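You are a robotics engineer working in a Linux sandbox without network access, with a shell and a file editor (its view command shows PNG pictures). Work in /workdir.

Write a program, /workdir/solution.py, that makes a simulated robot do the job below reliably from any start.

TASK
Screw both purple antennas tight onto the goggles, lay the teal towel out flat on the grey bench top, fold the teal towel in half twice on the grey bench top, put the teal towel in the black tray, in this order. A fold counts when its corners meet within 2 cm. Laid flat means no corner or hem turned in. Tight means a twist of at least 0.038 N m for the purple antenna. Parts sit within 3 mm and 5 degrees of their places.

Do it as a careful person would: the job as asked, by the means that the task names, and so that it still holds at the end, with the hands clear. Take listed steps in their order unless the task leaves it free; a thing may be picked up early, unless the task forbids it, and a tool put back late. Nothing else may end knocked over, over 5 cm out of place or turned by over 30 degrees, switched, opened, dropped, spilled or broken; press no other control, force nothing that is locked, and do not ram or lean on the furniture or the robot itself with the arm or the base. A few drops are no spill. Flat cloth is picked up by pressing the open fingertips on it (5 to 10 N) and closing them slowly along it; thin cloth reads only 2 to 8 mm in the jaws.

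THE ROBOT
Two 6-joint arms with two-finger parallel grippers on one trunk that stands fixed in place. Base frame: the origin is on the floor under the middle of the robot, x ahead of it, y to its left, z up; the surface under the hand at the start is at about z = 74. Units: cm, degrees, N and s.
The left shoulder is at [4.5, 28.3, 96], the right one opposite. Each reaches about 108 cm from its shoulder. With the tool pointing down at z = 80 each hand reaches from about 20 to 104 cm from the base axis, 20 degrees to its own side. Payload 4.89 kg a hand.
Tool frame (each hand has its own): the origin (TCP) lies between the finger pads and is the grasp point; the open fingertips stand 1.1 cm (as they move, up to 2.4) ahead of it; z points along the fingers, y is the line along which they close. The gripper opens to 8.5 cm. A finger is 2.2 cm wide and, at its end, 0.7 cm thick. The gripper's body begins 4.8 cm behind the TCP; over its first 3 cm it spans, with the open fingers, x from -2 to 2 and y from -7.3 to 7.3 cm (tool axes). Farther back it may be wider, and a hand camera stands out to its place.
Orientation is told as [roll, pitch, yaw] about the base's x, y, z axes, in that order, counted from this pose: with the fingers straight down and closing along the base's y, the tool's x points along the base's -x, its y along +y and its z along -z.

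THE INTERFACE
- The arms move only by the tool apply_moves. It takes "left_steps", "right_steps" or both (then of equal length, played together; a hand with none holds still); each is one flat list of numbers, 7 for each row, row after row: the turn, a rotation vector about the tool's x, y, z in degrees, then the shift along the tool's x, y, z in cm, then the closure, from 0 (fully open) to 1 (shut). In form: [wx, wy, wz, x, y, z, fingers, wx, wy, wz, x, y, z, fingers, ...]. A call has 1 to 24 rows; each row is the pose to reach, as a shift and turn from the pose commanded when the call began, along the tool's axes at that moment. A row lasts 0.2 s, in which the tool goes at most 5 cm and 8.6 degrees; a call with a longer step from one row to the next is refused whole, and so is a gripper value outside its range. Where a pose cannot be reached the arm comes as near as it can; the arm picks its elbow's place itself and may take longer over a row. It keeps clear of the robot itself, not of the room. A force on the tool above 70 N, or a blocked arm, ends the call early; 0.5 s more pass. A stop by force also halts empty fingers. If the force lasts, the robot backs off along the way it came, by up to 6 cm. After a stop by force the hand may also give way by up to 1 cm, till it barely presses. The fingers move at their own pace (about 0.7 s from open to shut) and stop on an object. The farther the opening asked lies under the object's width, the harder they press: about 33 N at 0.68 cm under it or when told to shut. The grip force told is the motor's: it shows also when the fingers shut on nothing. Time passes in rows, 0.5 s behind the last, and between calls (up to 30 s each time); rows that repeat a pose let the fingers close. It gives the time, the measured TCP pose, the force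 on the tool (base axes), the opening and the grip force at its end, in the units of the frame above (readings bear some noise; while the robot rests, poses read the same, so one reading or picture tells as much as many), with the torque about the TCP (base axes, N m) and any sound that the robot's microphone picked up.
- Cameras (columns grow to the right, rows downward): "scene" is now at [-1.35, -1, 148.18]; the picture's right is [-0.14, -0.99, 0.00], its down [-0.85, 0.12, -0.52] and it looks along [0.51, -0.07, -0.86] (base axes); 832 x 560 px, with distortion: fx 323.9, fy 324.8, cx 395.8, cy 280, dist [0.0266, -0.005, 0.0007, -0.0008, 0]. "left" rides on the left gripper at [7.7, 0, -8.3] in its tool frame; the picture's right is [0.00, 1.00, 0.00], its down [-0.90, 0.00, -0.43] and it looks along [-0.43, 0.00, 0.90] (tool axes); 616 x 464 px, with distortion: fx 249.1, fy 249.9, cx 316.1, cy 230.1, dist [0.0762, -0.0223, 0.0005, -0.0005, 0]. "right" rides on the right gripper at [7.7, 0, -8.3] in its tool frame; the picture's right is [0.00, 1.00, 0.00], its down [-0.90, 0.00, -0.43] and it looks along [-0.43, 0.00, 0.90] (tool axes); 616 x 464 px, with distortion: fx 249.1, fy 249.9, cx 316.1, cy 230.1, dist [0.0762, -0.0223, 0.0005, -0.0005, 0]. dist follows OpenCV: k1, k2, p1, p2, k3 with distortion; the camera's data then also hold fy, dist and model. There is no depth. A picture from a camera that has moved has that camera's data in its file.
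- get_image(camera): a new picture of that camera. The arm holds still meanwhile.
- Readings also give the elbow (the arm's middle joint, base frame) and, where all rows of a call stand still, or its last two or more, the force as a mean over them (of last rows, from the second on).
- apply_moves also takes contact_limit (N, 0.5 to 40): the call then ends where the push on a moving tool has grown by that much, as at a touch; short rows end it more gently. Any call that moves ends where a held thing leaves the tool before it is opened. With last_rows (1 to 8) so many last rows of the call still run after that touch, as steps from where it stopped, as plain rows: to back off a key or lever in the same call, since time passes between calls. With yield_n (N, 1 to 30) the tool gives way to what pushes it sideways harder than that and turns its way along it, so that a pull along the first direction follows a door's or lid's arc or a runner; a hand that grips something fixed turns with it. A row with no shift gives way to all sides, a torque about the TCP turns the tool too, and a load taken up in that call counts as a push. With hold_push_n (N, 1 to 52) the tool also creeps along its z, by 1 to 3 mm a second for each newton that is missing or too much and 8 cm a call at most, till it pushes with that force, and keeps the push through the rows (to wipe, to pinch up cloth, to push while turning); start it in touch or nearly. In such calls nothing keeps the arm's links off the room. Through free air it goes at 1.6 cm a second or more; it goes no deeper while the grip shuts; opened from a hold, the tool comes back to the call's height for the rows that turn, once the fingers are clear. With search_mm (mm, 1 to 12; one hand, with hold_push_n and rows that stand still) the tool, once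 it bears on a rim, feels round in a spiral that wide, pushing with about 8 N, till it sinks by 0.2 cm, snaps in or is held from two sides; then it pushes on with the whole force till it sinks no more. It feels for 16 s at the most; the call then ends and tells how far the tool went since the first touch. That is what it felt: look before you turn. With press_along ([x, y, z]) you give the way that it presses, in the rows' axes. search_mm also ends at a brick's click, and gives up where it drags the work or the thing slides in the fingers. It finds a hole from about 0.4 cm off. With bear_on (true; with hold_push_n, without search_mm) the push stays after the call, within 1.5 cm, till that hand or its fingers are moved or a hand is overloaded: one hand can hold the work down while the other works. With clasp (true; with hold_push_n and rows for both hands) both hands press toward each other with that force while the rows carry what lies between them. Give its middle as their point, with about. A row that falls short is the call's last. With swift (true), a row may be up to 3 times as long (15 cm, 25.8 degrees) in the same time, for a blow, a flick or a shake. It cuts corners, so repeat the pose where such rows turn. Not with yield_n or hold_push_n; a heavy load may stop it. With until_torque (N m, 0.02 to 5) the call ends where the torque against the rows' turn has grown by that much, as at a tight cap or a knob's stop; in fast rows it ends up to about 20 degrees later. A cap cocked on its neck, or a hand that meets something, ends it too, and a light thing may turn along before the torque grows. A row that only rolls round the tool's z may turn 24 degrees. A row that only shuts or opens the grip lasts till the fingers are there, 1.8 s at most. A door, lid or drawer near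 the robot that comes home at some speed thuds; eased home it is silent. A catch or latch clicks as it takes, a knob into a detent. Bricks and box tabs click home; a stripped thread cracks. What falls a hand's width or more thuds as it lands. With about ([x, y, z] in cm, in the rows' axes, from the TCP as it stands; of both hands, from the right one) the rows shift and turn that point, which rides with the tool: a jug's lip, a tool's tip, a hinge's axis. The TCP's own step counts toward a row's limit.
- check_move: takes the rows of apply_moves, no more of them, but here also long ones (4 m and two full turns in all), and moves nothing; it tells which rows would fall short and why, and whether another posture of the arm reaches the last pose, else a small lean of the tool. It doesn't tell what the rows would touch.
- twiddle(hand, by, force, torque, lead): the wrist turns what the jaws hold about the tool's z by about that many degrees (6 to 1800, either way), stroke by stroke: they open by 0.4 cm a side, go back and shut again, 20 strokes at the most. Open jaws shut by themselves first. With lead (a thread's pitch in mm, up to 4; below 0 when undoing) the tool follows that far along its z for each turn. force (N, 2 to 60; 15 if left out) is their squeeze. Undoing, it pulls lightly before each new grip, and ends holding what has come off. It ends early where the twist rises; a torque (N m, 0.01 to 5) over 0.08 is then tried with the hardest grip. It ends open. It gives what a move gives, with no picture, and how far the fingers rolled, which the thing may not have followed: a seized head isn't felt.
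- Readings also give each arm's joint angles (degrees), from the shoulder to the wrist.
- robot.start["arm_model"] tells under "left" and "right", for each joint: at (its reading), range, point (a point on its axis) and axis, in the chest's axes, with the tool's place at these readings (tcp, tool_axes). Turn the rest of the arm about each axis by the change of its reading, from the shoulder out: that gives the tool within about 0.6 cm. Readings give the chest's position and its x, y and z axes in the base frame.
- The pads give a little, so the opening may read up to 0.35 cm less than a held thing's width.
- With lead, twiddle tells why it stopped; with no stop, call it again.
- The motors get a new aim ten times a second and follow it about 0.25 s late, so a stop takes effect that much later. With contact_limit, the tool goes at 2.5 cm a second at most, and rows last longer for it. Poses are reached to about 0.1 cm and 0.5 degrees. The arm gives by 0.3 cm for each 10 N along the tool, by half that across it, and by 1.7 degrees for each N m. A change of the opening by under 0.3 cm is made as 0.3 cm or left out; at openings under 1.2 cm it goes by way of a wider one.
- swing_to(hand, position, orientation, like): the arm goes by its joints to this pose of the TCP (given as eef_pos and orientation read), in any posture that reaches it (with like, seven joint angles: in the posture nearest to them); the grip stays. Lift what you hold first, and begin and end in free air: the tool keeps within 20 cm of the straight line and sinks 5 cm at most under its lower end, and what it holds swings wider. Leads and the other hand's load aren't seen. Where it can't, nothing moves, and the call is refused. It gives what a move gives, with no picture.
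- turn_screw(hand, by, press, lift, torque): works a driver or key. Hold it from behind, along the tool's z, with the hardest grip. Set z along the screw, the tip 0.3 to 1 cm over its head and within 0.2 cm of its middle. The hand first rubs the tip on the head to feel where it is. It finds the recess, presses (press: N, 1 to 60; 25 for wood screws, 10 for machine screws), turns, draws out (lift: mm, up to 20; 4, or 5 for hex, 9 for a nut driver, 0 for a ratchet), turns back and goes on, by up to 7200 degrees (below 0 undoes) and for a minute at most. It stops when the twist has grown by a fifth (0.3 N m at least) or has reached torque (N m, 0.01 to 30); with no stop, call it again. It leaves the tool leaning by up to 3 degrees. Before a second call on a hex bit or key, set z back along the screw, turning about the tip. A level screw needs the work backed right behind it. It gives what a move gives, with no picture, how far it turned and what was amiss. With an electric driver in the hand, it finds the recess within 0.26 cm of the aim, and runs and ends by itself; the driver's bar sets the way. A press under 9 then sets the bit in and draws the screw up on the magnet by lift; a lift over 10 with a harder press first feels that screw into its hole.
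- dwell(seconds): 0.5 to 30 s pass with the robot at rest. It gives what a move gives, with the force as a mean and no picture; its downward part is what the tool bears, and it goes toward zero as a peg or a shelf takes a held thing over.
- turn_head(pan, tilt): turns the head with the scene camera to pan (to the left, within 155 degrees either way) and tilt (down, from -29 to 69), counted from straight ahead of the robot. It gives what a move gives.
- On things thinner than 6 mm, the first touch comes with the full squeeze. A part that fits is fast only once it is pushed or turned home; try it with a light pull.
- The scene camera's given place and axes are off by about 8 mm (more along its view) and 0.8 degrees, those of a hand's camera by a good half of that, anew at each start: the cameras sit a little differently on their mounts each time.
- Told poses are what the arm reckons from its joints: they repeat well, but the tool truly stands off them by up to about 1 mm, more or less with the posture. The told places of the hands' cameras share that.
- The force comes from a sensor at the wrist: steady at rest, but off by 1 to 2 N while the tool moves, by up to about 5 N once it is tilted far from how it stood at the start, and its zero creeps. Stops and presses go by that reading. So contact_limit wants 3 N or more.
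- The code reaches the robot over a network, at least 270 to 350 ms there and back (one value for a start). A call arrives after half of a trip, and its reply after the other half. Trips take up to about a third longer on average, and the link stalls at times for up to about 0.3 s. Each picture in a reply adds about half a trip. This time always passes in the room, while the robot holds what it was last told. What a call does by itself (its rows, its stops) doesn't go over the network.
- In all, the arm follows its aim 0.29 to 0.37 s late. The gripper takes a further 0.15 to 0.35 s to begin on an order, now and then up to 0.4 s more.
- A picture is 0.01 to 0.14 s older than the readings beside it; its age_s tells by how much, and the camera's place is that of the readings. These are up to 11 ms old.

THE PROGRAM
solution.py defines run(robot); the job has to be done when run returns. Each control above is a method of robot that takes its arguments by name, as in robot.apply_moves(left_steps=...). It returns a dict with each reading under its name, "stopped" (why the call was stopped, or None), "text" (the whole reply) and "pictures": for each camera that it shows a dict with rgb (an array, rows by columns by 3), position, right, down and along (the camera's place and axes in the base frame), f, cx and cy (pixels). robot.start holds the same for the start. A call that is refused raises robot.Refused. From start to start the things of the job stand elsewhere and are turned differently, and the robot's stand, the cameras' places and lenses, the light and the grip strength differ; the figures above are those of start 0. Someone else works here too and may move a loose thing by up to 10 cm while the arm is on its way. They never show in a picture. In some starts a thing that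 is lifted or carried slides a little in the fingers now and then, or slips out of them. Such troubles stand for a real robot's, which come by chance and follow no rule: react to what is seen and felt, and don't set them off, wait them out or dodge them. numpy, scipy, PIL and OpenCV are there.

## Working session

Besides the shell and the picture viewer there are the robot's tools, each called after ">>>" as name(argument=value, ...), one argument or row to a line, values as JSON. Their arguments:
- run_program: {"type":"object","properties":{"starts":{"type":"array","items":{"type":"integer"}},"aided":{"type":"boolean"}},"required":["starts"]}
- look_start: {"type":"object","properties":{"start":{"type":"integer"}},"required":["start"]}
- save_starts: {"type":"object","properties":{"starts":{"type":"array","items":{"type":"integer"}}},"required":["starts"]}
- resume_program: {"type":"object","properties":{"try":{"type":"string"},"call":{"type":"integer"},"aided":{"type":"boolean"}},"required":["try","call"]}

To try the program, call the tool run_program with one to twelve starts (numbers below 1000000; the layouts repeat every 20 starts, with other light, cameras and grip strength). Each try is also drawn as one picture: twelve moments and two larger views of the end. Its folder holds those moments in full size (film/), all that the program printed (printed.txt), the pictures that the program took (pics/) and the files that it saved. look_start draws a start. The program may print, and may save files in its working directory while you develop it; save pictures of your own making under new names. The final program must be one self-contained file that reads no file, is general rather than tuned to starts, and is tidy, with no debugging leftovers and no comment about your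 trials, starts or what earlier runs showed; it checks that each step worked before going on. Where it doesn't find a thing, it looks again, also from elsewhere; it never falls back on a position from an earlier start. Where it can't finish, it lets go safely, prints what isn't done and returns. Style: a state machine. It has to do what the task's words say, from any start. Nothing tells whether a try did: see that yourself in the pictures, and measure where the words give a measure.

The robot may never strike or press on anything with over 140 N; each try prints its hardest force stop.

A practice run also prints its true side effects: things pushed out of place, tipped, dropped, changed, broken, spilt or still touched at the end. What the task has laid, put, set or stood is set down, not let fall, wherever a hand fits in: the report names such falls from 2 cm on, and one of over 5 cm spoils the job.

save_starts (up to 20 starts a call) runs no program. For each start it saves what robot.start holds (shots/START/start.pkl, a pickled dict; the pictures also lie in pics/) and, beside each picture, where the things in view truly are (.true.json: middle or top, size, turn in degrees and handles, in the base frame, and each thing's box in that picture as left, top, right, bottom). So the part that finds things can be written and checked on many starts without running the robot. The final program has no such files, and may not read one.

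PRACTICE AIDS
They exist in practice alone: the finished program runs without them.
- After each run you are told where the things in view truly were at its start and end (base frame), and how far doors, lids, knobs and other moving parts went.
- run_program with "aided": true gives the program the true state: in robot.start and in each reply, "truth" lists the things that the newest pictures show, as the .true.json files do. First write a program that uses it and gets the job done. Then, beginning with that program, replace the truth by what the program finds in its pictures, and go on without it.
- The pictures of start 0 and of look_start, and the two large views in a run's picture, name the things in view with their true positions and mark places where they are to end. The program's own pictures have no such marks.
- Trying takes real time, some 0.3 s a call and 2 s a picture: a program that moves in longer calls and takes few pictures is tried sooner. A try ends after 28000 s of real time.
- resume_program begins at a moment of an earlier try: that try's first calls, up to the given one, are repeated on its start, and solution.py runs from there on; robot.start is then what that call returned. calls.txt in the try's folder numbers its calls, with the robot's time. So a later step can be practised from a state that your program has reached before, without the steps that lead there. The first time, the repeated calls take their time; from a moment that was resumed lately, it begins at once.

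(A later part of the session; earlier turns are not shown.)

```bash
cd /workdir && cat src/g_towel.py
```

```text
# ---------------------------------------------------------------- handling the towel

def fingertips_at(spot, axes, opening, order=None):
    """The pose whose lowest fingertip edge stands at a spot; order is the opening asked, if another."""
    edge = -PAD_HALF_WIDTH * np.sign(axes[2, 0]) * (abs(axes[2, 0]) > 0.1)
    return Pose(spot - axes @ (edge, 0.0, tip_length(opening)), axes, opening if order is None else order)


class ClothHands:
    """Pinches cloth, carries it between two hands and lets it go."""

    def __init__(self, arms, site):
        self.arms, self.site = arms, site
        self.span, self.splay, self.yaws = 0.0, 0.0, {}
        self.outward = dict.fromkeys(HANDS, 0.0)

    def height(self, clearance):
        """The TCP's height at which shut fingertips stand this far over the bench."""
        return self.site.z + TIP_SHUT + clearance

    def shut_at(self, hand, place, clearance, yaw):
        return self.arms.upright(hand, at(place, self.height(clearance)), yaw, 0.0)

    def park(self, hand):
        return {hand: Pose(at(self.site.parking[hand], self.site.z + 30), attitude(), JAW_MAX)}

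    def look(self, place, height=38.0):
        """See the whole towel from above; None if it is not there."""
        for _ in range(3):
            self.arms.move({LEFT: self.arms.upright(LEFT, at(place - (3.0, 0.0), self.site.z + height), 0.0, JAW_MAX),
                            **self.park(RIGHT)})
            towel = Towel.seen(self.arms.view(LEFT), self.site.z + CLOTH)
            if towel is None or towel.whole and norm(towel.middle - place) < 12.0:
                break
            place = np.maximum(towel.middle, (ARM_NEAR, self.site.parking[RIGHT][1] + 25.0))
        log("LOOK", towel and towel.middle.round(1), tw(self.arms))  # dev
        return towel

    def confirm(self, hands):
        if not all(self.arms.holds(hand) for hand in hands):
            raise Setback("the towel is not in the fingers")

    # Pinching.

    def press(self, places, axes, opening, thickness, push=6.5):
        """Set the open fingertips down at these places till they bear; returns the spots they then aim at."""
        arms = self.arms
        spots = {hand: at(place, self.site.z + thickness) for hand, place in places.items()}

        def descend(rise):
            rows = arms.paths({hand: fingertips_at(spots[hand] + rise * UP, axes[hand], opening) for hand in spots}, 3.0)
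            if arms.play({hand: poses + poses[-1:] * 2 for hand, poses in rows.items()}):
                raise Setback("the fingers met something on their way down")
            return {hand: arms.force(hand)[2] for hand in spots}

        arms.move({hand: fingertips_at(spots[hand] + 9.0 * UP, axes[hand], opening) for hand in spots})
        free = descend(4.0)
        for _ in range(8):
            lacking = {hand: push - force + free[hand] for hand, force in descend(0.0).items()}
            log("  press", ["%.2f %.1f" % (spots[h][2] - 74, push - lacking[h]) for h in spots])  # dev
            if all(-3.5 < lack < 1.8 for lack in lacking.values()):
                return spots
            for hand, lack in lacking.items():
                spots[hand] = spots[hand] - np.clip(0.05 * lack, -1.0, 0.4) * UP
        raise Setback("the fingers found no footing")

    def gather(self, spots, axes, opening, drifts):
        """Shut the pressed fingers slowly, drawing back as they lengthen, and lift what they have gathered."""
        arms = self.arms
        for _ in range(4):
            widths = [*np.arange(max(map(arms.width, spots)) - 0.45, 1.2, -0.45), *[0.0] * 5]
            rolls = [0.1 * (-1) ** k for k in range(len(widths) - 1)] + [0.0]
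            if not arms.play({hand: [fingertips_at(spot + at((opening - before) / 2 * drifts[hand], 0.22 * (width == 0)),
                                                   axes[hand] @ turn(UP, roll), before, width)
                                     for before, width, roll in zip([max(map(arms.width, spots))] + widths, widths, rolls)]
                              for hand, spot in spots.items()}):
                break
        for _ in range(3):
            if not arms.play({hand: [arms.aim[hand].but(shift=rise * UP, opening=0.0) for rise in (1.0, 2.5)]
                              for hand in spots}):
                break
        arms.note(arms.reading, list(spots))

    def pinch_axes(self, hand, corner, yaw, lean):
        """Tool axes with both fingertips level, leaning by this much or by as little more as the arm needs."""
        low, high = (at(corner.tip + corner.inward, self.site.z + rise) for rise in (2.0, 13.0))
        for more in sorted(range(-30, 31, 5), key=abs):
            axes = attitude(yaw, lean + more, yaw if heading(yaw) @ corner.inward > 0 else yaw + 180.0)
            if self.arms.reaches(hand, high, axes) and self.arms.cramped(hand, low, axes) <= 0:
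                return axes
        return self.arms.upright(hand, low if self.arms.cramped(hand, low) > 0 else high, yaw, 0.0).axes

    def pinch(self, corners, yaws, layers, bites, leans=None, sweep=False):
        """Look at each corner from close by and pinch it up; a hand that misses tries again.

        For a deep bite the fingers land on the bare bench beside the tip and slide in, so that no layer stays behind.
        """
        arms, corners, leans = self.arms, dict(corners), leans or {}
        opening = min(2 * max(bites.values()) + (-1.2 if sweep else 3.8), JAW_MAX)
        for attempt in range(3):
            hands = [hand for hand in corners if not self.arms.holds(hand)]
            if not hands:
                break
            if attempt:
                self.release(hands)
            above = {hand: at(corners[hand].tip + corners[hand].inward, self.site.z + 13) for hand in hands}
            axes = {hand: self.pinch_axes(hand, corners[hand], yaws[hand], leans.get(hand, 0)) for hand in hands}
            arms.move({hand: Pose(above[hand], axes[hand], opening) for hand in hands})
            places, slides = {}, {}
            for hand in hands:
                corner = Towel(arms.view(hand), self.site.z + min(layers, 3) * CLOTH).corner_near(corners[hand], 4.0)
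                depth = bites[hand] + 0.3 * (corner.angle < 75) + 0.2 * (axes[hand][2, 2] > -0.98) + 0.5 * attempt
                corners[hand], slides[hand] = corner, (depth - 0.6) * (bites[hand] > 1.8) * corner.inward
                places[hand] = corner.tip + depth * corner.inward - slides[hand]
                self.outward[hand] = -np.sign(axes[hand][:2, 1] @ corner.inward)
            spots = self.press(places, axes, opening, 0.0, 6.5 if layers == 1 else 4.5)
            if not sweep and any(slide.any() for slide in slides.values()):
                spots = {hand: spot + at(slides[hand], 0.0) for hand, spot in spots.items()}
                arms.move({hand: fingertips_at(spots[hand], axes[hand], opening) for hand in hands}, step=0.5)
            self.gather(spots, axes, opening, {hand: sweep * corners[hand].inward for hand in hands})
            for h in hands: c = corners[h]; d = min(corners_now(arms) - arms.aim[h].position, key=norm); log("PQ", h, attempt, layers, "ang %.0f w %.2f along %.1f lat %.1f z %.1f" % (c.angle, arms.width(h), d[:2] @ c.inward, np.cross(c.inward, d[:2]), d[2]), "t", arms.reading["t"])  # dev
        self.confirm(corners)
        return corners

    def drag(self, hand, place, shift, yaw):
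        """Bear lightly on the folded towel at a place and slide it."""
        arms = self.arms
        above = arms.upright(hand, at(place, self.site.z + 12.0), yaw, 2.5)
        arms.move({hand: [above, fingertips_at(at(place, self.site.z + 5.0), above.axes, 2.5)]})
        arms.play(arms.paths({hand: fingertips_at(at(place, self.site.z + 1.2), above.axes, 2.5)}, 0.3), contact_limit=3.0)
        arms.rest(hands=[hand])
        end = arms.upright(hand, arms.aim[hand].position + at(shift, 0.0), yaw, 2.5)
        arms.move({hand: end}, step=0.8)
        arms.move({hand: end.but(shift=12 * UP)})

    def release(self, hands, opening=4.5, stroke=0.0):
        """Open and rise; with a stroke the fingers first brush the pinched corners outward."""
        arms = self.arms
        if stroke:
            arms.jaws(dict.fromkeys(hands, 1.4))
        arms.play(arms.paths({hand: arms.aim[hand].but(
            shift=at(stroke * self.outward[hand] * unit(arms.aim[hand].axes[:2, 1]), -0.3 * bool(stroke)), opening=opening)
            for hand in hands}, 0.8, least=3))
        arms.move({hand: arms.aim[hand].but(shift=-12 * arms.aim[hand].axes[:, 2]) for hand in hands})

    # Carrying with both hands.

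    def link_hands(self, splay=0.0):
        """From now on both hands keep their span and turn with the line between them, leaning apart by splay."""
        _, line, self.span = self.line()
        self.splay, self.yaws = splay, {hand: self.arms.yaw(hand) - line for hand in HANDS}

    def line(self):
        """The middle between the hands, the azimuth from the right to the left one, and their span."""
        left, right = (self.arms.aim[hand].position for hand in HANDS)
        return (left + right) / 2, azimuth(left - right), norm((left - right)[:2])

    def tauten(self, length, stride=0.5):
        """Part the hands until the hem between them is just straight."""
        arms, pulls = self.arms, []
        middle, line, span = self.line()
        for self.span in np.arange(min(span, length - 0.5) - 0.2, length + 0.3, stride):
            self.carry([(middle[:2], middle[2] - self.height(0.0), line)])
            pulls.append((arms.force(RIGHT) - arms.force(LEFT))[:2] @ heading(line) / 2)
            if pulls[-1] > min(pulls) + 1.0:
                self.span -= 0.4
                break
        log("TAUT", "%.1f -> %.1f" % (span, self.span), np.round(pulls, 1), [arms.width(h) for h in HANDS])  # dev

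    def carry(self, stations, step=3.5):
        """Lead the linked hands through stations: their middle (x, y), their clearance, their line's azimuth."""
        middle, line, _ = self.line()
        last, goals = np.array([*middle, line]), {hand: [] for hand in HANDS}
        for place, clearance, line in stations:
            station = np.array([*place, self.height(clearance), last[3] + wrap(line - last[3])])
            for q in np.linspace(last, station, 2 + int(abs(station[3] - last[3]) / 15))[1:]:
                for hand in HANDS:
                    position = q[:3] + at(SIDE[hand] * self.span / 2 * heading(q[3]), 0.0)
                    pose = self.arms.upright(hand, position, q[3] + self.yaws[hand], 0.0)
                    goals[hand].append(pose.but(axes=turn(at(heading(q[3] + 90), 0.0), SIDE[hand] * self.splay) @ pose.axes))
            last = station
        self.arms.move(goals, step)
        self.confirm(HANDS)

    def take_edge(self, corners, later_middle):
        """Pinch two corners that will hang side by side, the right hand's on the right."""
        turning = wrap(90.0 - azimuth(corners[LEFT].tip - corners[RIGHT].tip))
        half = norm(corners[LEFT].tip - corners[RIGHT].tip) / 2
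        yaws = {}
        for hand, corner in corners.items():
            later = later_middle + (0.0, SIDE[hand] * half)
            yaws[hand] = azimuth(corner.inward)
            if abs(self.arms.wrist_turn(hand, later, yaws[hand] + turning)) > 110:
                yaws[hand] = self.arms.easier_yaw(hand, corner.tip, yaws[hand], later, turning)
        self.pinch(corners, yaws, 1, dict.fromkeys(HANDS, 0.6))
        self.link_hands()

    def let_go(self):
        """Lay what the hands may hold on the free lane, and rise with open jaws."""
        arms, site = self.arms, self.site
        held = [hand for hand in HANDS if arms.holds(hand)]
        if held:
            places = np.array([arms.aim[hand].position[:2] for hand in held])
            shift = np.maximum((site.near + 18.0, site.right) - places.min(axis=0), 0.0)
            top = max(site.z + 40.0 * (shift[1] > 5.0), site.z + 16.0, *(arms.aim[hand].position[2] for hand in held))
            for share, z in ((0.0, top), (1.0, top), (1.0, site.z + 5.0)):
                arms.play(arms.paths({hand: arms.upright(hand, at(place + share * shift, z), arms.yaw(hand), 0.0)
                                      for hand, place in zip(held, places)}, 3.0))
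        arms.jaws(dict.fromkeys(HANDS, 5.0))
        for hand in HANDS:
            aim = arms.aim[hand]
            arms.play(arms.paths({hand: aim.but(at(aim.position, max(aim.position[2], site.z + 21.0)))}, 4.0))


class TowelWork(ClothHands):
    """Spreads, folds and stows the towel, using the free lane of the bench."""

    AHEAD = np.array([1.0, 0.0])

    def lane(self):
        """The middle of the place where the towel is spread."""
        return np.array([self.site.near + TOWEL_SHORT / 2, self.site.right + TOWEL_LONG / 2])

    # Spreading.

    def retrieve(self, near):
        """With the right hand, find the towel wherever it lies, take it by its bulk and lay it on the lane."""
        arms, site = self.arms, self.site
        arms.move(self.park(LEFT))

        def cloth_in(view):
            places = find_paint(view, "teal", site.z)
            return places if len(places) > 200 else None

        places = site.search("the towel", cloth_in, near)
        places = site.search("the towel", cloth_in, places.mean(axis=0))
        depth = spatial.cKDTree(places).query_ball_point(places, 4.0, return_length=True) / 200
        place = places[np.argmax(4.0 * depth + [min(site.clearance(place), 7.0) for place in places])]
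        above = arms.upright(RIGHT, at(place, site.z + 16.0), 0.0, 6.5)
        arms.move({RIGHT: above})
        arms.play(arms.paths({RIGHT: fingertips_at(at(place, site.z), above.axes, 6.5)}, 0.5), contact_limit=4.0)
        arms.jaws({RIGHT: 0.0}, rows=16, hold_push_n=6.0)
        arms.move({RIGHT: self.shut_at(RIGHT, place, 44.0, 0.0)}, step=3.0)
        self.confirm([RIGHT])
        end = np.array([site.near + 14.0, site.right + 6.0])
        arms.move({RIGHT: [self.shut_at(RIGHT, end + (0.0, aside), clearance, 0.0) for aside, clearance in ((0.0, 44.0), (6.0, 4.0))]})
        self.release([RIGHT], 6.5)

    def free_corner(self, towel):
        """The most corner-like tip of a heap that the left hand can take without touching anything else, or None."""
        def merit(corner):
            return min(self.site.clearance(corner.tip), 12.0) - abs(corner.angle - 85.0) / 15.0

        return max((corner for corner in towel.corners() if self.arms.reaches(LEFT, at(corner.tip, self.height(3.0)))
                    and self.site.clearance(corner.tip) > 5.0 and corner.tip[0] > self.site.front + 3.0), key=merit, default=None)

    def draw_out(self, corner, layers, bite):
        """Hang the towel from a corner and lay it along the lane; returns its far end and how far off that is."""
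        arms, site = self.arms, self.site
        start, lane = np.array([site.near + 2.0, site.right - 3.0]), 68.0
        way = heading(lane)
        turning = wrap(lane + 180.0 - azimuth(corner.inward))
        yaw = arms.easier_yaw(LEFT, corner.tip, azimuth(corner.inward), start + 30 * way, turning)
        corner = self.pinch({LEFT: corner}, {LEFT: yaw}, layers, {LEFT: bite})[LEFT]
        arms.move({LEFT: [self.shut_at(LEFT, corner.tip + (0.0, 4.0), 24.0, yaw),
                          self.shut_at(LEFT, start + 6 * way, 50.0, yaw + turning),
                          self.shut_at(LEFT, start, 56.0, yaw + turning)]})
        self.confirm([LEFT])
        arms.move({LEFT: [self.shut_at(LEFT, start + run * way, clearance, yaw + turning)
                          for run, clearance in ((16.0, 49.0), (32.0, 37.0), (62.0, 7.0), (68.0, 2.0))]}, step=4.0)
        self.confirm([LEFT])
        arms.move({RIGHT: arms.upright(RIGHT, at(start + 18 * way, site.z + 24.0), lane, JAW_MAX)})
        towel, held = Towel(arms.view(RIGHT), site.z + CLOTH), arms.aim[LEFT].position[:2]
        tail = max(towel.corners(), key=lambda c: norm(c.tip - held), default=None)
        if tail is None:
            raise Setback("the towel's far end is not in view")
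        log("TAIL", tail.tip.round(1), "%.0f %.0f len %.1f" % (tail.angle, azimuth(tail.inward), norm(tail.tip - held)), tw(arms))  # dev
        return tail, norm(tail.tip - held)

    def lay_diagonal(self, tail):
        """With one corner in the left hand, take the opposite one and lay the towel out between them."""
        arms, site = self.arms, self.site
        self.pinch({RIGHT: tail}, {RIGHT: azimuth(tail.inward)}, 1, {RIGHT: 0.8})
        self.link_hands()
        end = np.array([site.near + 1.0, site.right])
        line = next((line for line in range(90, 55, -5)
                     if arms.reaches(RIGHT, at(end + (TOWEL_SHORT + 1) * heading(line - 56), self.height(2.0)))), 60)
        middle, back = end + 25 * heading(line), heading(line - 90)
        self.carry([(middle + 16 * back, 27.0, line), (middle + 32 * back, 25.0, line)], step=4.5)
        self.tauten(np.hypot(TOWEL_LONG, TOWEL_SHORT) - 1.5, 1.2)
        self.carry([(middle + run * back, clearance, line) for run, clearance in ((25, 19), (6, 4), (0, 0.7))])
        self.release(HANDS, stroke=P["rel"])

    def open_heap(self, corner):
        """Work from any tip of a heap to two opposite corners, and lay the towel out between those."""
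        for attempt in range(3):
            if attempt:
                self.release([LEFT])
                self.arms.move(self.park(RIGHT))
            corner, length = self.draw_out(corner, *((1, 0.8) if attempt else (2, 1.5)))
            if length > (45.0 if attempt else 48.0):
                break
        self.lay_diagonal(corner)

    def hang_by_hem(self, corners, start, way):
        """Take the corners of a long hem and hang the towel over a place, from which it will go this way."""
        self.take_edge(corners, start)
        middle, line, _ = self.line()
        self.carry([(middle[:2] + 2 * way, 13.0, line), (start + 7 * way, TOWEL_SHORT + 5, 90), (start, TOWEL_SHORT + 2, 90)], 4.5)
        self.tauten(TOWEL_LONG)

    def lay_flat(self, first, second):
        """Hang the towel from the corners of a long hem and draw it onto the bench."""
        site = self.site
        outward = first.tip[1] < second.tip[1]
        way = self.AHEAD if outward else -self.AHEAD
        end = np.array([max(site.near, site.front + 11.0) + TOWEL_SHORT if outward else site.near + 1.0, self.lane()[1]])
        start = end - (TOWEL_SHORT + 9) * way
        self.hang_by_hem({RIGHT: first, LEFT: second} if outward else {LEFT: first, RIGHT: second}, start, way)
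        self.carry([(start + 12 * way, TOWEL_SHORT - 4, 90), (end - 5 * way, 4.0, 90), (end, 0.5, 90)], step=3.0)
        self.release(HANDS, stroke=P["rel"])

    # Folding.

    def tips_below(self, middle, width, layers):
        """The two corners of the draped towel's lower end, which lies at about this place under the hands."""
        return {hand: Towel(self.arms.view(hand), self.site.z + layers * CLOTH).corner_near(
            Corner(middle + (0.0, SIDE[hand] * width / 2), (1.0, -SIDE[hand])), 8.0).tip for hand in HANDS}

    def fold_once(self, towel):
        """Hang the towel from its near long hem, drape it onto the bench and bring that hem back onto the other.

        Returns the middle of the strip that this makes.
        """
        frame = towel.frame()
        k = min((k for k in range(4) if sides_of(frame)[k] > 36), key=lambda k: frame[k, 0] + frame[(k + 1) % 4, 0])
        start = np.array([max(self.site.front + 2.0, 40.0), self.lane()[1]])
        rep = Rep2(self.arms, 1)  # dev
        self.hang_by_hem({LEFT: corner_of(frame, k), RIGHT: corner_of(frame, k + 1)}, start, self.AHEAD)
        self.carry([(start + run * self.AHEAD, clearance, 90)
                    for run, clearance in ((4, TOWEL_SHORT - 4), (18, 16.5), (28, 12), (18, 9.5), (14, 7.5))], step=3.0)
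        rep("UNDER", start)  # dev
        tips = self.tips_below(start + 6.5 * self.AHEAD, TOWEL_LONG, 1)
        line = azimuth(tips[LEFT] - tips[RIGHT])
        back = heading(line - 90)
        end = tips[LEFT] + (P["s"] - self.span / 2) * heading(line) + P["b"] * back
        self.carry([(end + run * back, clearance, line) for run, clearance in ((4, 4.5), (1.2, 2.1), (0, 0.6))], step=1.5)
        self.release(HANDS, stroke=P["rel1"])
        rep("FOLD1", end)  # dev
        return end + TOWEL_SHORT / 4 * back

    def take_strip(self, frame):
        """Pinch the right end of the halved towel, the left hand at its two loose corners."""
        arms, k = self.arms, right_end(frame, TOWEL_LONG)
        loose, creased = corner_of(frame, k), corner_of(frame, k + 1)
        way = unit(frame[k - 1] - frame[k])
        self.rep = Rep(arms, frame[k - 1], way, heading(azimuth(way) - 90)); self.rep("START")  # dev
        arms.move({RIGHT: arms.upright(RIGHT, at(creased.tip + (7, -12), self.site.z + 20), azimuth(creased.inward), 6.0)})
        self.pinch({LEFT: loose}, {LEFT: azimuth(loose.inward)}, 2, {LEFT: P["bite"]}, sweep=P["sweep"])
        held = arms.aim[LEFT]
        axes = turn(at(way, 0.0), -26.0) @ held.axes
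        arms.move({LEFT: held.but(held.position + TIP_SHUT * (held.axes - axes)[:, 2] - 0.8 * UP, axes)})
        self.pinch({RIGHT: creased}, {RIGHT: azimuth(creased.inward)}, 2, {RIGHT: 1.0}, leans={RIGHT: 10})
        self.rep("GRIP")  # dev
        self.link_hands(splay=12.0)

    def fold_again(self, towel):
        """Drape the halved towel from its right end in the same way; returns the place of the four corners."""
        arms, site, ahead = self.arms, self.site, self.AHEAD
        self.take_strip(towel.frame())
        middle, line, span = self.line()
        self.span = span - 0.6
        home = np.array([max(site.front + 6.0, 40.0), max(site.right + 6.0, 10.0)])
        self.carry([(middle[:2] + 3 * heading(line - 90), 14.0, line), (home + 8 * ahead + (0, 4), TOWEL_LONG + 4, 90),
                    (home, TOWEL_LONG + 3, 90)], step=4.0)
        self.tauten(span + 1.0)
        rep = self.rep; rep.o, rep.w, rep.a = home + (0, self.span / 2), ahead, np.array([0, -1.0])  # dev
        for n, name in enumerate(P["drapes"]):
            first, out, ret = DRAPES[name]
            if n: self.carry([(home + 16 * ahead, 25, 90), (home + 10 * ahead, TOWEL_LONG + 3, 90)])
            self.carry([(home + first * ahead, TOWEL_LONG + 1, 90)], step=2.0); arms.rest(1.0)
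            rep.o = home + (0, self.span / 2); rep("D%s HANG" % name)
            self.carry([(home + run * ahead, clearance, 90) for run, clearance in out], step=3.0); rep("D%s FAR" % name)
            self.carry([(home + run * ahead, clearance, 90) for run, clearance in ret], step=3.0); rep("D%s UNDER" % name)
        tips = self.tips_below(home + (ret[-1][0] - 9.0) * ahead, TOWEL_SHORT / 2, 2)
        line = azimuth(tips[LEFT] - tips[RIGHT])
        back = heading(line - 90)
        end = tips[LEFT] - (P["across"] + self.span / 2) * heading(line) + P["along"] * back
        log("  under", (tips[LEFT] - home).round(1), (tips[RIGHT] - home).round(1), "span %.1f" % self.span); rep.o = tips[LEFT]  # dev
        self.carry([(end + run * back, clearance, line) for run, clearance in ((4, 5.6), (1.2, 2.7), (0, 1.4))], step=1.5)
        rep("LAID")  # dev
        self.release([RIGHT], 3.5, P["rel2"] and 1.0)
        rep("RIGHT")  # dev
        self.release([LEFT], 5.0, P["rel2"])
        rep("FOLD2")  # dev
        return tips[LEFT]

    # Stowing.

    def stow(self, towel, near):
        """Pinch all four corners, carry the towel by them and draw it into the tray."""
        arms, site, frame = self.arms, self.site, towel.frame()
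        k = int(np.argmin(np.linalg.norm(frame - near, axis=1)))
        corner, bite = towel.corner_near(corner_of(frame, k), 6.0), 3.8
        long_side = max(frame[(k + 1) % 4] - frame[k], frame[k - 1] - frame[k], key=norm)
        body = frame.mean(axis=0) - corner.tip - bite * corner.inward
        if not arms.reaches(RIGHT, at(corner.tip + 1.0, site.z + 13.0)):
            shift = np.array([min(0.0, max(site.near + 3.0, 48.0) - corner.tip[0]), -8.0])
            self.drag(LEFT, frame.mean(axis=0), shift, azimuth(long_side) + 90.0)
            corner.tip += shift
            self.rep.o = self.rep.o + shift; self.rep("DRAG")  # dev
        arms.move(self.park(LEFT))
        site.find_tray_again()
        turning = wrap(site.tray_heading - azimuth(long_side))
        end = site.tray - turn(UP, turning)[:2, :2] @ body + 1.5 * heading(site.tray_heading)
        trail, length = heading(azimuth(body) + turning), 2 * norm(body) + bite
        start, outward = end + length * trail, azimuth(-corner.inward)
        yaw = min((outward, outward + 180.0), key=lambda yaw: max(
            abs(arms.wrist_turn(RIGHT, place, yaw + turned))
            for place, turned in ((corner.tip, 0.0), (start, turning), (end, turning))))
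        arms.move({RIGHT: arms.upright(RIGHT, at(corner.tip, site.z + 24.0), yaw, JAW_MAX)})
        grip = self.pinch({RIGHT: corner}, {RIGHT: yaw}, 4, {RIGHT: bite})[RIGHT].tip + bite * corner.inward
        self.rep("SGRIP")  # dev

        def leaning(place, clearance, lean, turned=turning):
            poses = (fingertips_at(at(place, site.z + clearance), attitude(yaw + turned, tilt, outward + turned), 0.0)
                     for tilt in range(lean, 0, -5))
            return (next((pose for pose in poses if arms.reaches(RIGHT, pose.position, pose.axes)), None)
                    or self.shut_at(RIGHT, place, clearance, yaw + turned))

        arms.move({RIGHT: [leaning(grip + shift, clearance, lean, 0.0) for shift, clearance, lean in (
            ((-1, 0), 6, 25), ((-3, -2), 14, 50), ((-3, -6), 24, 70), ((-1, -10), length + 13, 70))]}, step=3.0)
        self.rep("HANG")  # dev
        arms.move({RIGHT: [leaning(start - 2 * trail, length + 13, 70), leaning(start, length + 2, 70)]}, step=3.5)
        self.confirm([RIGHT])
        arms.move({RIGHT: [leaning(start - 6 * trail, length - 5, 70), leaning(end + 6 * trail, 8, 35),
                           leaning(end + 1.5 * trail, 3, 0), leaning(end, 0.9, 0)]}, step=2.5)
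        self.rep.o = end - bite * heading(outward + turning + 180.0); self.rep.w, self.rep.a = heading(azimuth(self.rep.w) + turning), heading(azimuth(self.rep.a) + turning); self.rep("STOWED")  # dev
        self.release([RIGHT], 7.0)
        self.rep("END")  # dev
```

```bash
cd /workdir && cat src/e_site.py src/h_main.py
```

```text
# ---------------------------------------------------------------- seeing the bench and what stands on it

def share(values):
    """The mean of values, of which those out of sight count as nought."""
    return float(np.mean(np.nan_to_num(values)))


class Goggles:
    """The goggles, known by their two studs; bare holds those that bear no antenna."""

    def __init__(self, studs, bare):
        self.studs, self.bare = studs, bare
        self.along = unit(studs[1] - studs[0])
        self.forward = heading(azimuth(self.along) - 90.0)
        self.middle = (studs[0] + studs[1]) / 2 - STUD_FORWARD * self.forward

    def outline(self, angles=np.arange(0, 360, 9), margin=0.0):
        angles = np.radians(angles)[:, None]
        return (self.middle + (GOGGLES_LONG / 2 + margin) * np.cos(angles) * self.along
                + (GOGGLES_SHORT / 2 + margin) * np.sin(angles) * self.forward)


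def find_goggles(view, z):
    """Two studs, bare or capped, that stand on white with a black strap behind them."""
    capped = view.places("purple", z + SEATED_FOOT + CAP_OVER_FOOT - 0.2)
    bare = [place for place in view.places("gold", z + STUD_TOP - 0.5) if all(norm(place - c) > 1.6 for c in capped)]
    ring = np.array([heading(angle) for angle in range(0, 360, 20)])
    on_white = [(place, is_bare) for places, is_bare in ((bare, True), (capped, False)) for place in places
                if share(view.look_up(view.light > 1.2 * view.grey, place + 1.3 * ring, z + GOGGLES_TOP)) > 0.4]
    black, best, least = view.blackness(), None, 0.45
    for pair in itertools.permutations(on_white, 2):
        if abs(norm(pair[0][0] - pair[1][0]) - STUD_GAP) < 1.2:
            goggles = Goggles([place for place, _ in pair], [place for place, is_bare in pair if is_bare])
            strap = np.array([goggles.outline(np.arange(215, 326, 5), margin) for margin in np.arange(-1.6, 0.7, 0.25)])
            merit = share(np.nan_to_num(view.look_up(black, strap, z + 2.5)).max(axis=0))
            if merit > least:
                best, least = goggles, merit
    return best


def tray_rim(middle, bearing, margin=0.0):
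    """Points along the four sides of the tray's rim."""
    run = np.linspace(-0.9, 0.9, 25)[:, None]
    along, across = (TRAY_LONG / 2 + margin) * heading(bearing), (TRAY_SHORT / 2 + margin) * heading(bearing + 90.0)
    return middle + np.array([along + run * across, across + run * along, -along + run * across, -across + run * along])


def find_tray(view, z):
    """The middle and the bearing of the black rectangle that the tray's rim draws."""
    cell, black = 0.5, view.blackness()
    places = grid(view.position[:2] + (8.0, 0.0), 50.0, cell)
    plan = np.nan_to_num(view.look_up(black, places, z + TRAY_HEIGHT)).astype(np.float32)
    guesses = []
    for bearing in range(-90, 90, 3):
        kernel = np.zeros((91, 91), np.float32)
        for margin, weight in ((-0.2, 0.01), (0.9, -0.006)):
            np.add.at(kernel, tuple(np.round(tray_rim(0.0, bearing, margin).reshape(-1, 2).T / cell).astype(int) + 45), weight)
        fit = cv2.filter2D(plan, -1, kernel, borderType=cv2.BORDER_CONSTANT)
        guesses.append((fit.max(), *places.reshape(-1, 2)[fit.argmax()], bearing))
    _, *middle, bearing = max(guesses)
    sides = sorted(map(share, view.look_up(black, tray_rim(middle, bearing, -0.2), z + TRAY_HEIGHT)))
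    return (np.array(middle), float(bearing)) if sides[1] > 0.55 and max(guesses)[0] > 0.33 else None


def find_front(view, z, behind):
    """The x, short of a place on the bench, at which the floor gives way to the lighter top all along."""
    places = grid(behind + (-34.0, 18.0), 32.0, 0.25)
    plan = view.look_up(np.log(view.light), places, z)
    steps = np.median(np.nan_to_num(plan[4:] - plan[:-4]), axis=1)
    k = int(np.argmax(ndimage.uniform_filter1d(steps, 3)))
    return float(places[k + 2, 0, 0]) if steps[k] > 0.12 else None


def find_paint(view, name, z):
    """The places that a large thing of this paint covers."""
    places = grid(view.position[:2], 60.0, 0.5)
    return places[ndimage.binary_opening(view.look_up(view.paint(name), places, z + 1.8) > 0.5, np.ones((4, 4)))]


def find_caps(view, z, goggles):
    """The places of the antennas that are not on the goggles."""
    return [view.on_plane(spot, z + CAP_WIDTH / 2)[0] for spot in view.spots("purple", 20)
            if all(norm(view.on_plane(spot, z + SEATED_FOOT + CAP_OVER_FOOT)[0] - stud) > 1.6 for stud in goggles.studs)]


class Site:
    """Finds the bench and the things that stand on it, and the lane that they leave for the towel."""

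    LOOKOUTS = ((37, -20), (52, -40), (66, -25), (42, 0), (42, -55), (62, -55), (62, 0), (80, -25), (32, -15))

    def __init__(self, arms):
        self.arms, self.z = arms, BENCH_ABOUT
        self.parking = {LEFT: (42.0, 50.0), RIGHT: (45.0, -28.0)}

    def views(self, near=None, height=33.0):
        """The right hand's pictures, first of a likely place, then from one lookout after the other."""
        arms = self.arms
        for place in ([] if near is None else [near]) + list(self.LOOKOUTS):
            pose = arms.upright(RIGHT, at(place, self.z + height), 0.0, 0.0 if arms.holds(RIGHT) else JAW_MAX)
            risen = arms.aim[RIGHT].but(at(arms.aim[RIGHT].position, max(arms.aim[RIGHT].position[2], self.z + 14.0)))
            arms.move({RIGHT: [risen, pose]})
            yield arms.view(RIGHT)

    def search(self, what, find, near=None, height=33.0):
        for view in self.views(near, height):
            found = find(view)
            if found is not None:
                return found
        raise Setback(what + " cannot be seen")

    def survey(self):
        goggles = front = tray = None
        wood = teal = np.zeros((0, 2))
        caps = []
        for count, view in enumerate(self.views()):
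            goggles, tray = goggles or find_goggles(view, self.z), tray or find_tray(view, self.z)
            if goggles:
                front = front or find_front(view, self.z, goggles.middle)
                wood = max(wood, [place for place in find_paint(view, "wood", self.z) if norm(place - goggles.middle) < 40.0], key=len)
                teal = max(teal, find_paint(view, "teal", self.z), key=len)
                caps = max(caps, find_caps(view, self.z, goggles), key=len)
            if goggles and front and tray and (count > 1 or len(wood) > 100 and len(caps) >= len(goggles.bare)):
                break
        else:
            raise Setback("the goggles, the tray or the bench's edge cannot be seen")
        self.goggles, self.front, (self.tray, self.tray_heading) = goggles, front, tray
        self.wood, self.teal, self.caps = wood, teal, caps
        self.near = max(front + 3.5, 37.0)
        self.right = self.obstacles()[:, 1].max() + 10.0
        self.parking[RIGHT] = (45.0, min(-28.0, self.right - 35.0))

    def find_tray_again(self):
        """Look at the tray from right above it."""
        self.tray, self.tray_heading = self.search("the tray", lambda view: find_tray(view, self.z), self.tray - (1.0, 0.0))

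    def in_tray(self, places):
        inside = np.abs((places - self.tray) @ np.array([heading(self.tray_heading), heading(self.tray_heading + 90.0)]).T)
        return bool(np.all(inside < (TRAY_LONG / 2 + 0.5, TRAY_SHORT / 2 + 0.5)))

    def obstacles(self):
        return np.vstack([self.goggles.outline(), *self.wood, *tray_rim(self.tray, self.tray_heading)])

    def clearance(self, place):
        return float(np.linalg.norm(self.obstacles() - place, axis=1).min())

    def free_spot(self):
        """A place behind the other things at which the right hand has room to lean to either side."""
        others = np.vstack([self.obstacles(), self.teal, *self.caps])
        spots = [np.array([self.front + depth, self.tray[1] + aside]) for depth in range(36, 56, 2) for aside in range(0, 26, 2)]
        spots = [spot for spot in spots if self.arms.reaches(RIGHT, at(spot + (3.0, 0.0), self.z + 16.0))]
        if not spots:
            raise Setback("no free place of the bench is within reach")
        return max(spots, key=lambda spot: min(np.linalg.norm(others - spot, axis=1).min(), 10.0)
                   - 0.05 * norm(spot - self.goggles.middle))

    def feel_top(self, place):
        """Learn the bench's height by touching it."""
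        arms = self.arms
        above = arms.upright(RIGHT, at(place, self.z + 14.0), 0.0, 0.0)
        arms.move({RIGHT: [above, above.but(at(place, self.z + TIP_SHUT + 2.0))]})
        touched = arms.touch(RIGHT, 4.0)
        z = arms.measured(RIGHT).position[2] - TIP_SHUT
        arms.move({RIGHT: above})
        if not touched:
            raise Setback("the bench's top was not felt")
        self.z = z


# ---------------------------------------------------------------- the job

class Job:
    """The state machine. Each state is a method that returns the next state, the last one None."""

    MOST_STATES, MOST_SETBACKS = 90, 14

    def __init__(self, robot):
        self.robot, self.arms = robot, Arms(robot)
        self.site = Site(self.arms)
        self.antennas, self.cloth = None, TowelWork(self.arms, self.site)
        self.undone = ["screw the antennas on", "lay the towel flat", "fold the towel twice", "put the towel in the tray"]
        self.setbacks = 0
        self.antenna = self.place = self.stud = self.towel = self.corners = None
        self.misses = self.lays = 0

    def run(self):
        state = self.prepare
        for _ in range(self.MOST_STATES):
            log("STATE", state.__name__, "t %.0f" % self.arms.reading["t"])  # dev
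            try:
                state = state()
            except (Setback, self.robot.Refused) as trouble:
                log("SETBACK", trouble, brief(self.arms, LEFT), brief(self.arms, RIGHT), ants(self.arms), tw(self.arms)); self.arms.view("scene")  # dev
                print("setback:", str(trouble)[:60])
                self.setbacks += 1
                state = self.recover if self.setbacks <= self.MOST_SETBACKS else None
            if state is None:
                break
        self.finish()

    def working_on_towel(self):
        return "screw the antennas on" not in self.undone

    def done(self, step):
        self.undone = [other for other in self.undone if other != step]

    # Setting out, recovering and ending.

    def prepare(self):
        arms, site = self.arms, self.site
        for hand in HANDS:
            if not arms.calibrate(hand):
                arms.mount.pop(hand)
        arms.move(self.cloth.park(LEFT))
        site.survey()
        site.feel_top(site.free_spot())
        self.antennas = AntennaWork(arms, site)
        return self.choose_antenna

    def let_go(self):
        self.arms.rest(hands=HANDS)
        (self.antennas if self.antennas and not self.working_on_towel() else self.cloth).let_go()

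    def recover(self):
        self.let_go()
        if self.antennas is None:
            return self.prepare
        if self.working_on_towel():
            self.place = self.cloth.lane()
            return self.spread
        return self.survey

    def finish(self):
        try:
            self.let_go()
            self.arms.move({**self.cloth.park(LEFT), **self.cloth.park(RIGHT)})
        except (Setback, self.robot.Refused) as trouble:
            print("the hands could not be parked:", trouble)
        print("not done: " + ", ".join(self.undone) if self.undone else "the job is done")

    # The antennas.

    def survey(self):
        self.site.survey()
        return self.choose_antenna

    def choose_antenna(self):
        site, goggles = self.site, self.site.goggles
        if self.stud is not None:
            self.stud = min(goggles.studs, key=lambda stud: norm(stud - self.stud))
            if not any(stud is self.stud for stud in goggles.bare):
                return self.take_seated
            self.stud = None
        if not goggles.bare:
            self.done("screw the antennas on")
            self.place = site.teal.mean(axis=0) if len(site.teal) else self.cloth.lane()
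            return self.spread
        self.antennas.spot = site.free_spot()
        self.place = min(site.caps, key=lambda cap: norm(cap - self.antennas.spot), default=goggles.middle)
        return self.examine

    def examine(self):
        site, work = self.site, self.antennas
        self.antenna = work.examine(self.place, self.misses)
        if self.antenna is None:
            self.misses += 1
            self.place = site.search("a loose antenna", lambda view: min(
                find_caps(view, site.z, site.goggles), key=lambda cap: norm(cap - self.place), default=None), self.place, 26.0)
            return self.survey if self.misses % 3 == 0 else self.examine
        if self.antenna.slope > 65.0:
            return self.seat
        return self.stand if work.ready_to_stand(self.antenna) else self.fetch

    def fetch(self):
        self.antennas.fetch(self.antenna, self.setbacks)
        self.place = self.antennas.spot
        return self.examine

    def stand(self):
        self.antennas.stand(self.antenna)
        self.place = self.antennas.spot
        return self.examine

    def seat(self):
        work = self.antennas
        foot = work.take_upright(self.antenna)
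        nut = work.nut_in_hand(self.arms.view(RIGHT))
        self.stud = work.locate_stud(nut)
        work.seat(self.stud, foot, nut)
        return self.tighten

    def take_seated(self):
        self.antennas.take_upright(self.antennas.locate_seated(self.stud))
        return self.tighten

    def tighten(self):
        self.antennas.screw()
        self.stud = None
        return self.survey

    # The towel.

    def retrieve(self):
        self.cloth.retrieve(self.place)
        self.place = self.cloth.lane() - (0.0, 12.0)
        return self.spread

    def spread(self):
        cloth = self.cloth
        self.undone = ["lay the towel flat", "fold the towel twice", "put the towel in the tray"]
        self.towel = towel = cloth.look(self.place)
        if towel is None:
            return self.retrieve
        f = towel.frame(); log("SEEN 0 sides", sides_of(f).round(1), "misfit %.1f creased %.1f area %.0f" % (towel.misfit(f), towel.creased(f), towel.area), [round(h[0], 2) for h in towel.long_hems()])  # dev
        if towel.lies_flat():
            self.done("lay the towel flat")
            return self.fold_once
        self.place, hem = cloth.lane(), towel.hem_to_lay_by(trust_folds=self.lays == 0)
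        if hem and self.lays < 3:
            self.lays += 1
            cloth.lay_flat(*hem)
            return self.spread
        self.lays, corner = 0, cloth.free_corner(towel)
        if corner is None:
            self.place = towel.middle
            return self.retrieve
        cloth.open_heap(corner)
        return self.spread

    def folded_to(self, short, long, slack):
        self.towel = self.cloth.look(self.place)
        t = self.towel; f = t.frame(); log("SEEN sides", sides_of(f).round(1), "misfit %.1f creased %.1f area %.0f" % (t.misfit(f), t.creased(f), t.area))  # dev
        return self.towel is not None and self.towel.lies_as(short, long, slack)

    def fold_once(self):
        self.lays = 0
        self.place = self.cloth.fold_once(self.towel)
        return self.fold_again if self.folded_to(TOWEL_SHORT / 2 + 0.5, TOWEL_LONG, 1.3) else self.spread

    def fold_again(self):
        self.corners = self.cloth.fold_again(self.towel)
        self.place = self.corners + (TOWEL_LONG / 4, -TOWEL_SHORT / 4)
        if not self.folded_to(TOWEL_SHORT / 2 + 0.8, TOWEL_LONG / 2, P["slack"]):
            return self.spread
        self.done("fold the towel twice")
        return self.stow

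    def stow(self):
        self.cloth.stow(self.towel, self.corners)
        return self.check_tray

    def check_tray(self):
        site = self.site
        towel = site.search("the towel", lambda view: Towel.seen(view, site.z + 1.5), site.tray - (2.0, 0.0))
        f = towel.frame(); log("TRAY sides", sides_of(f).round(1), "misfit %.1f" % towel.misfit(f), (towel.middle - site.tray).round(1), site.in_tray(towel.ring))  # dev
        if site.in_tray(towel.ring) and towel.lies_as(TOWEL_SHORT / 2 + 0.8, TOWEL_LONG / 2, P["slack"] + 0.5):
            self.done("put the towel in the tray")
            return None
        self.place = towel.middle
        return self.retrieve


def run(robot):
    Job(robot).run()
```

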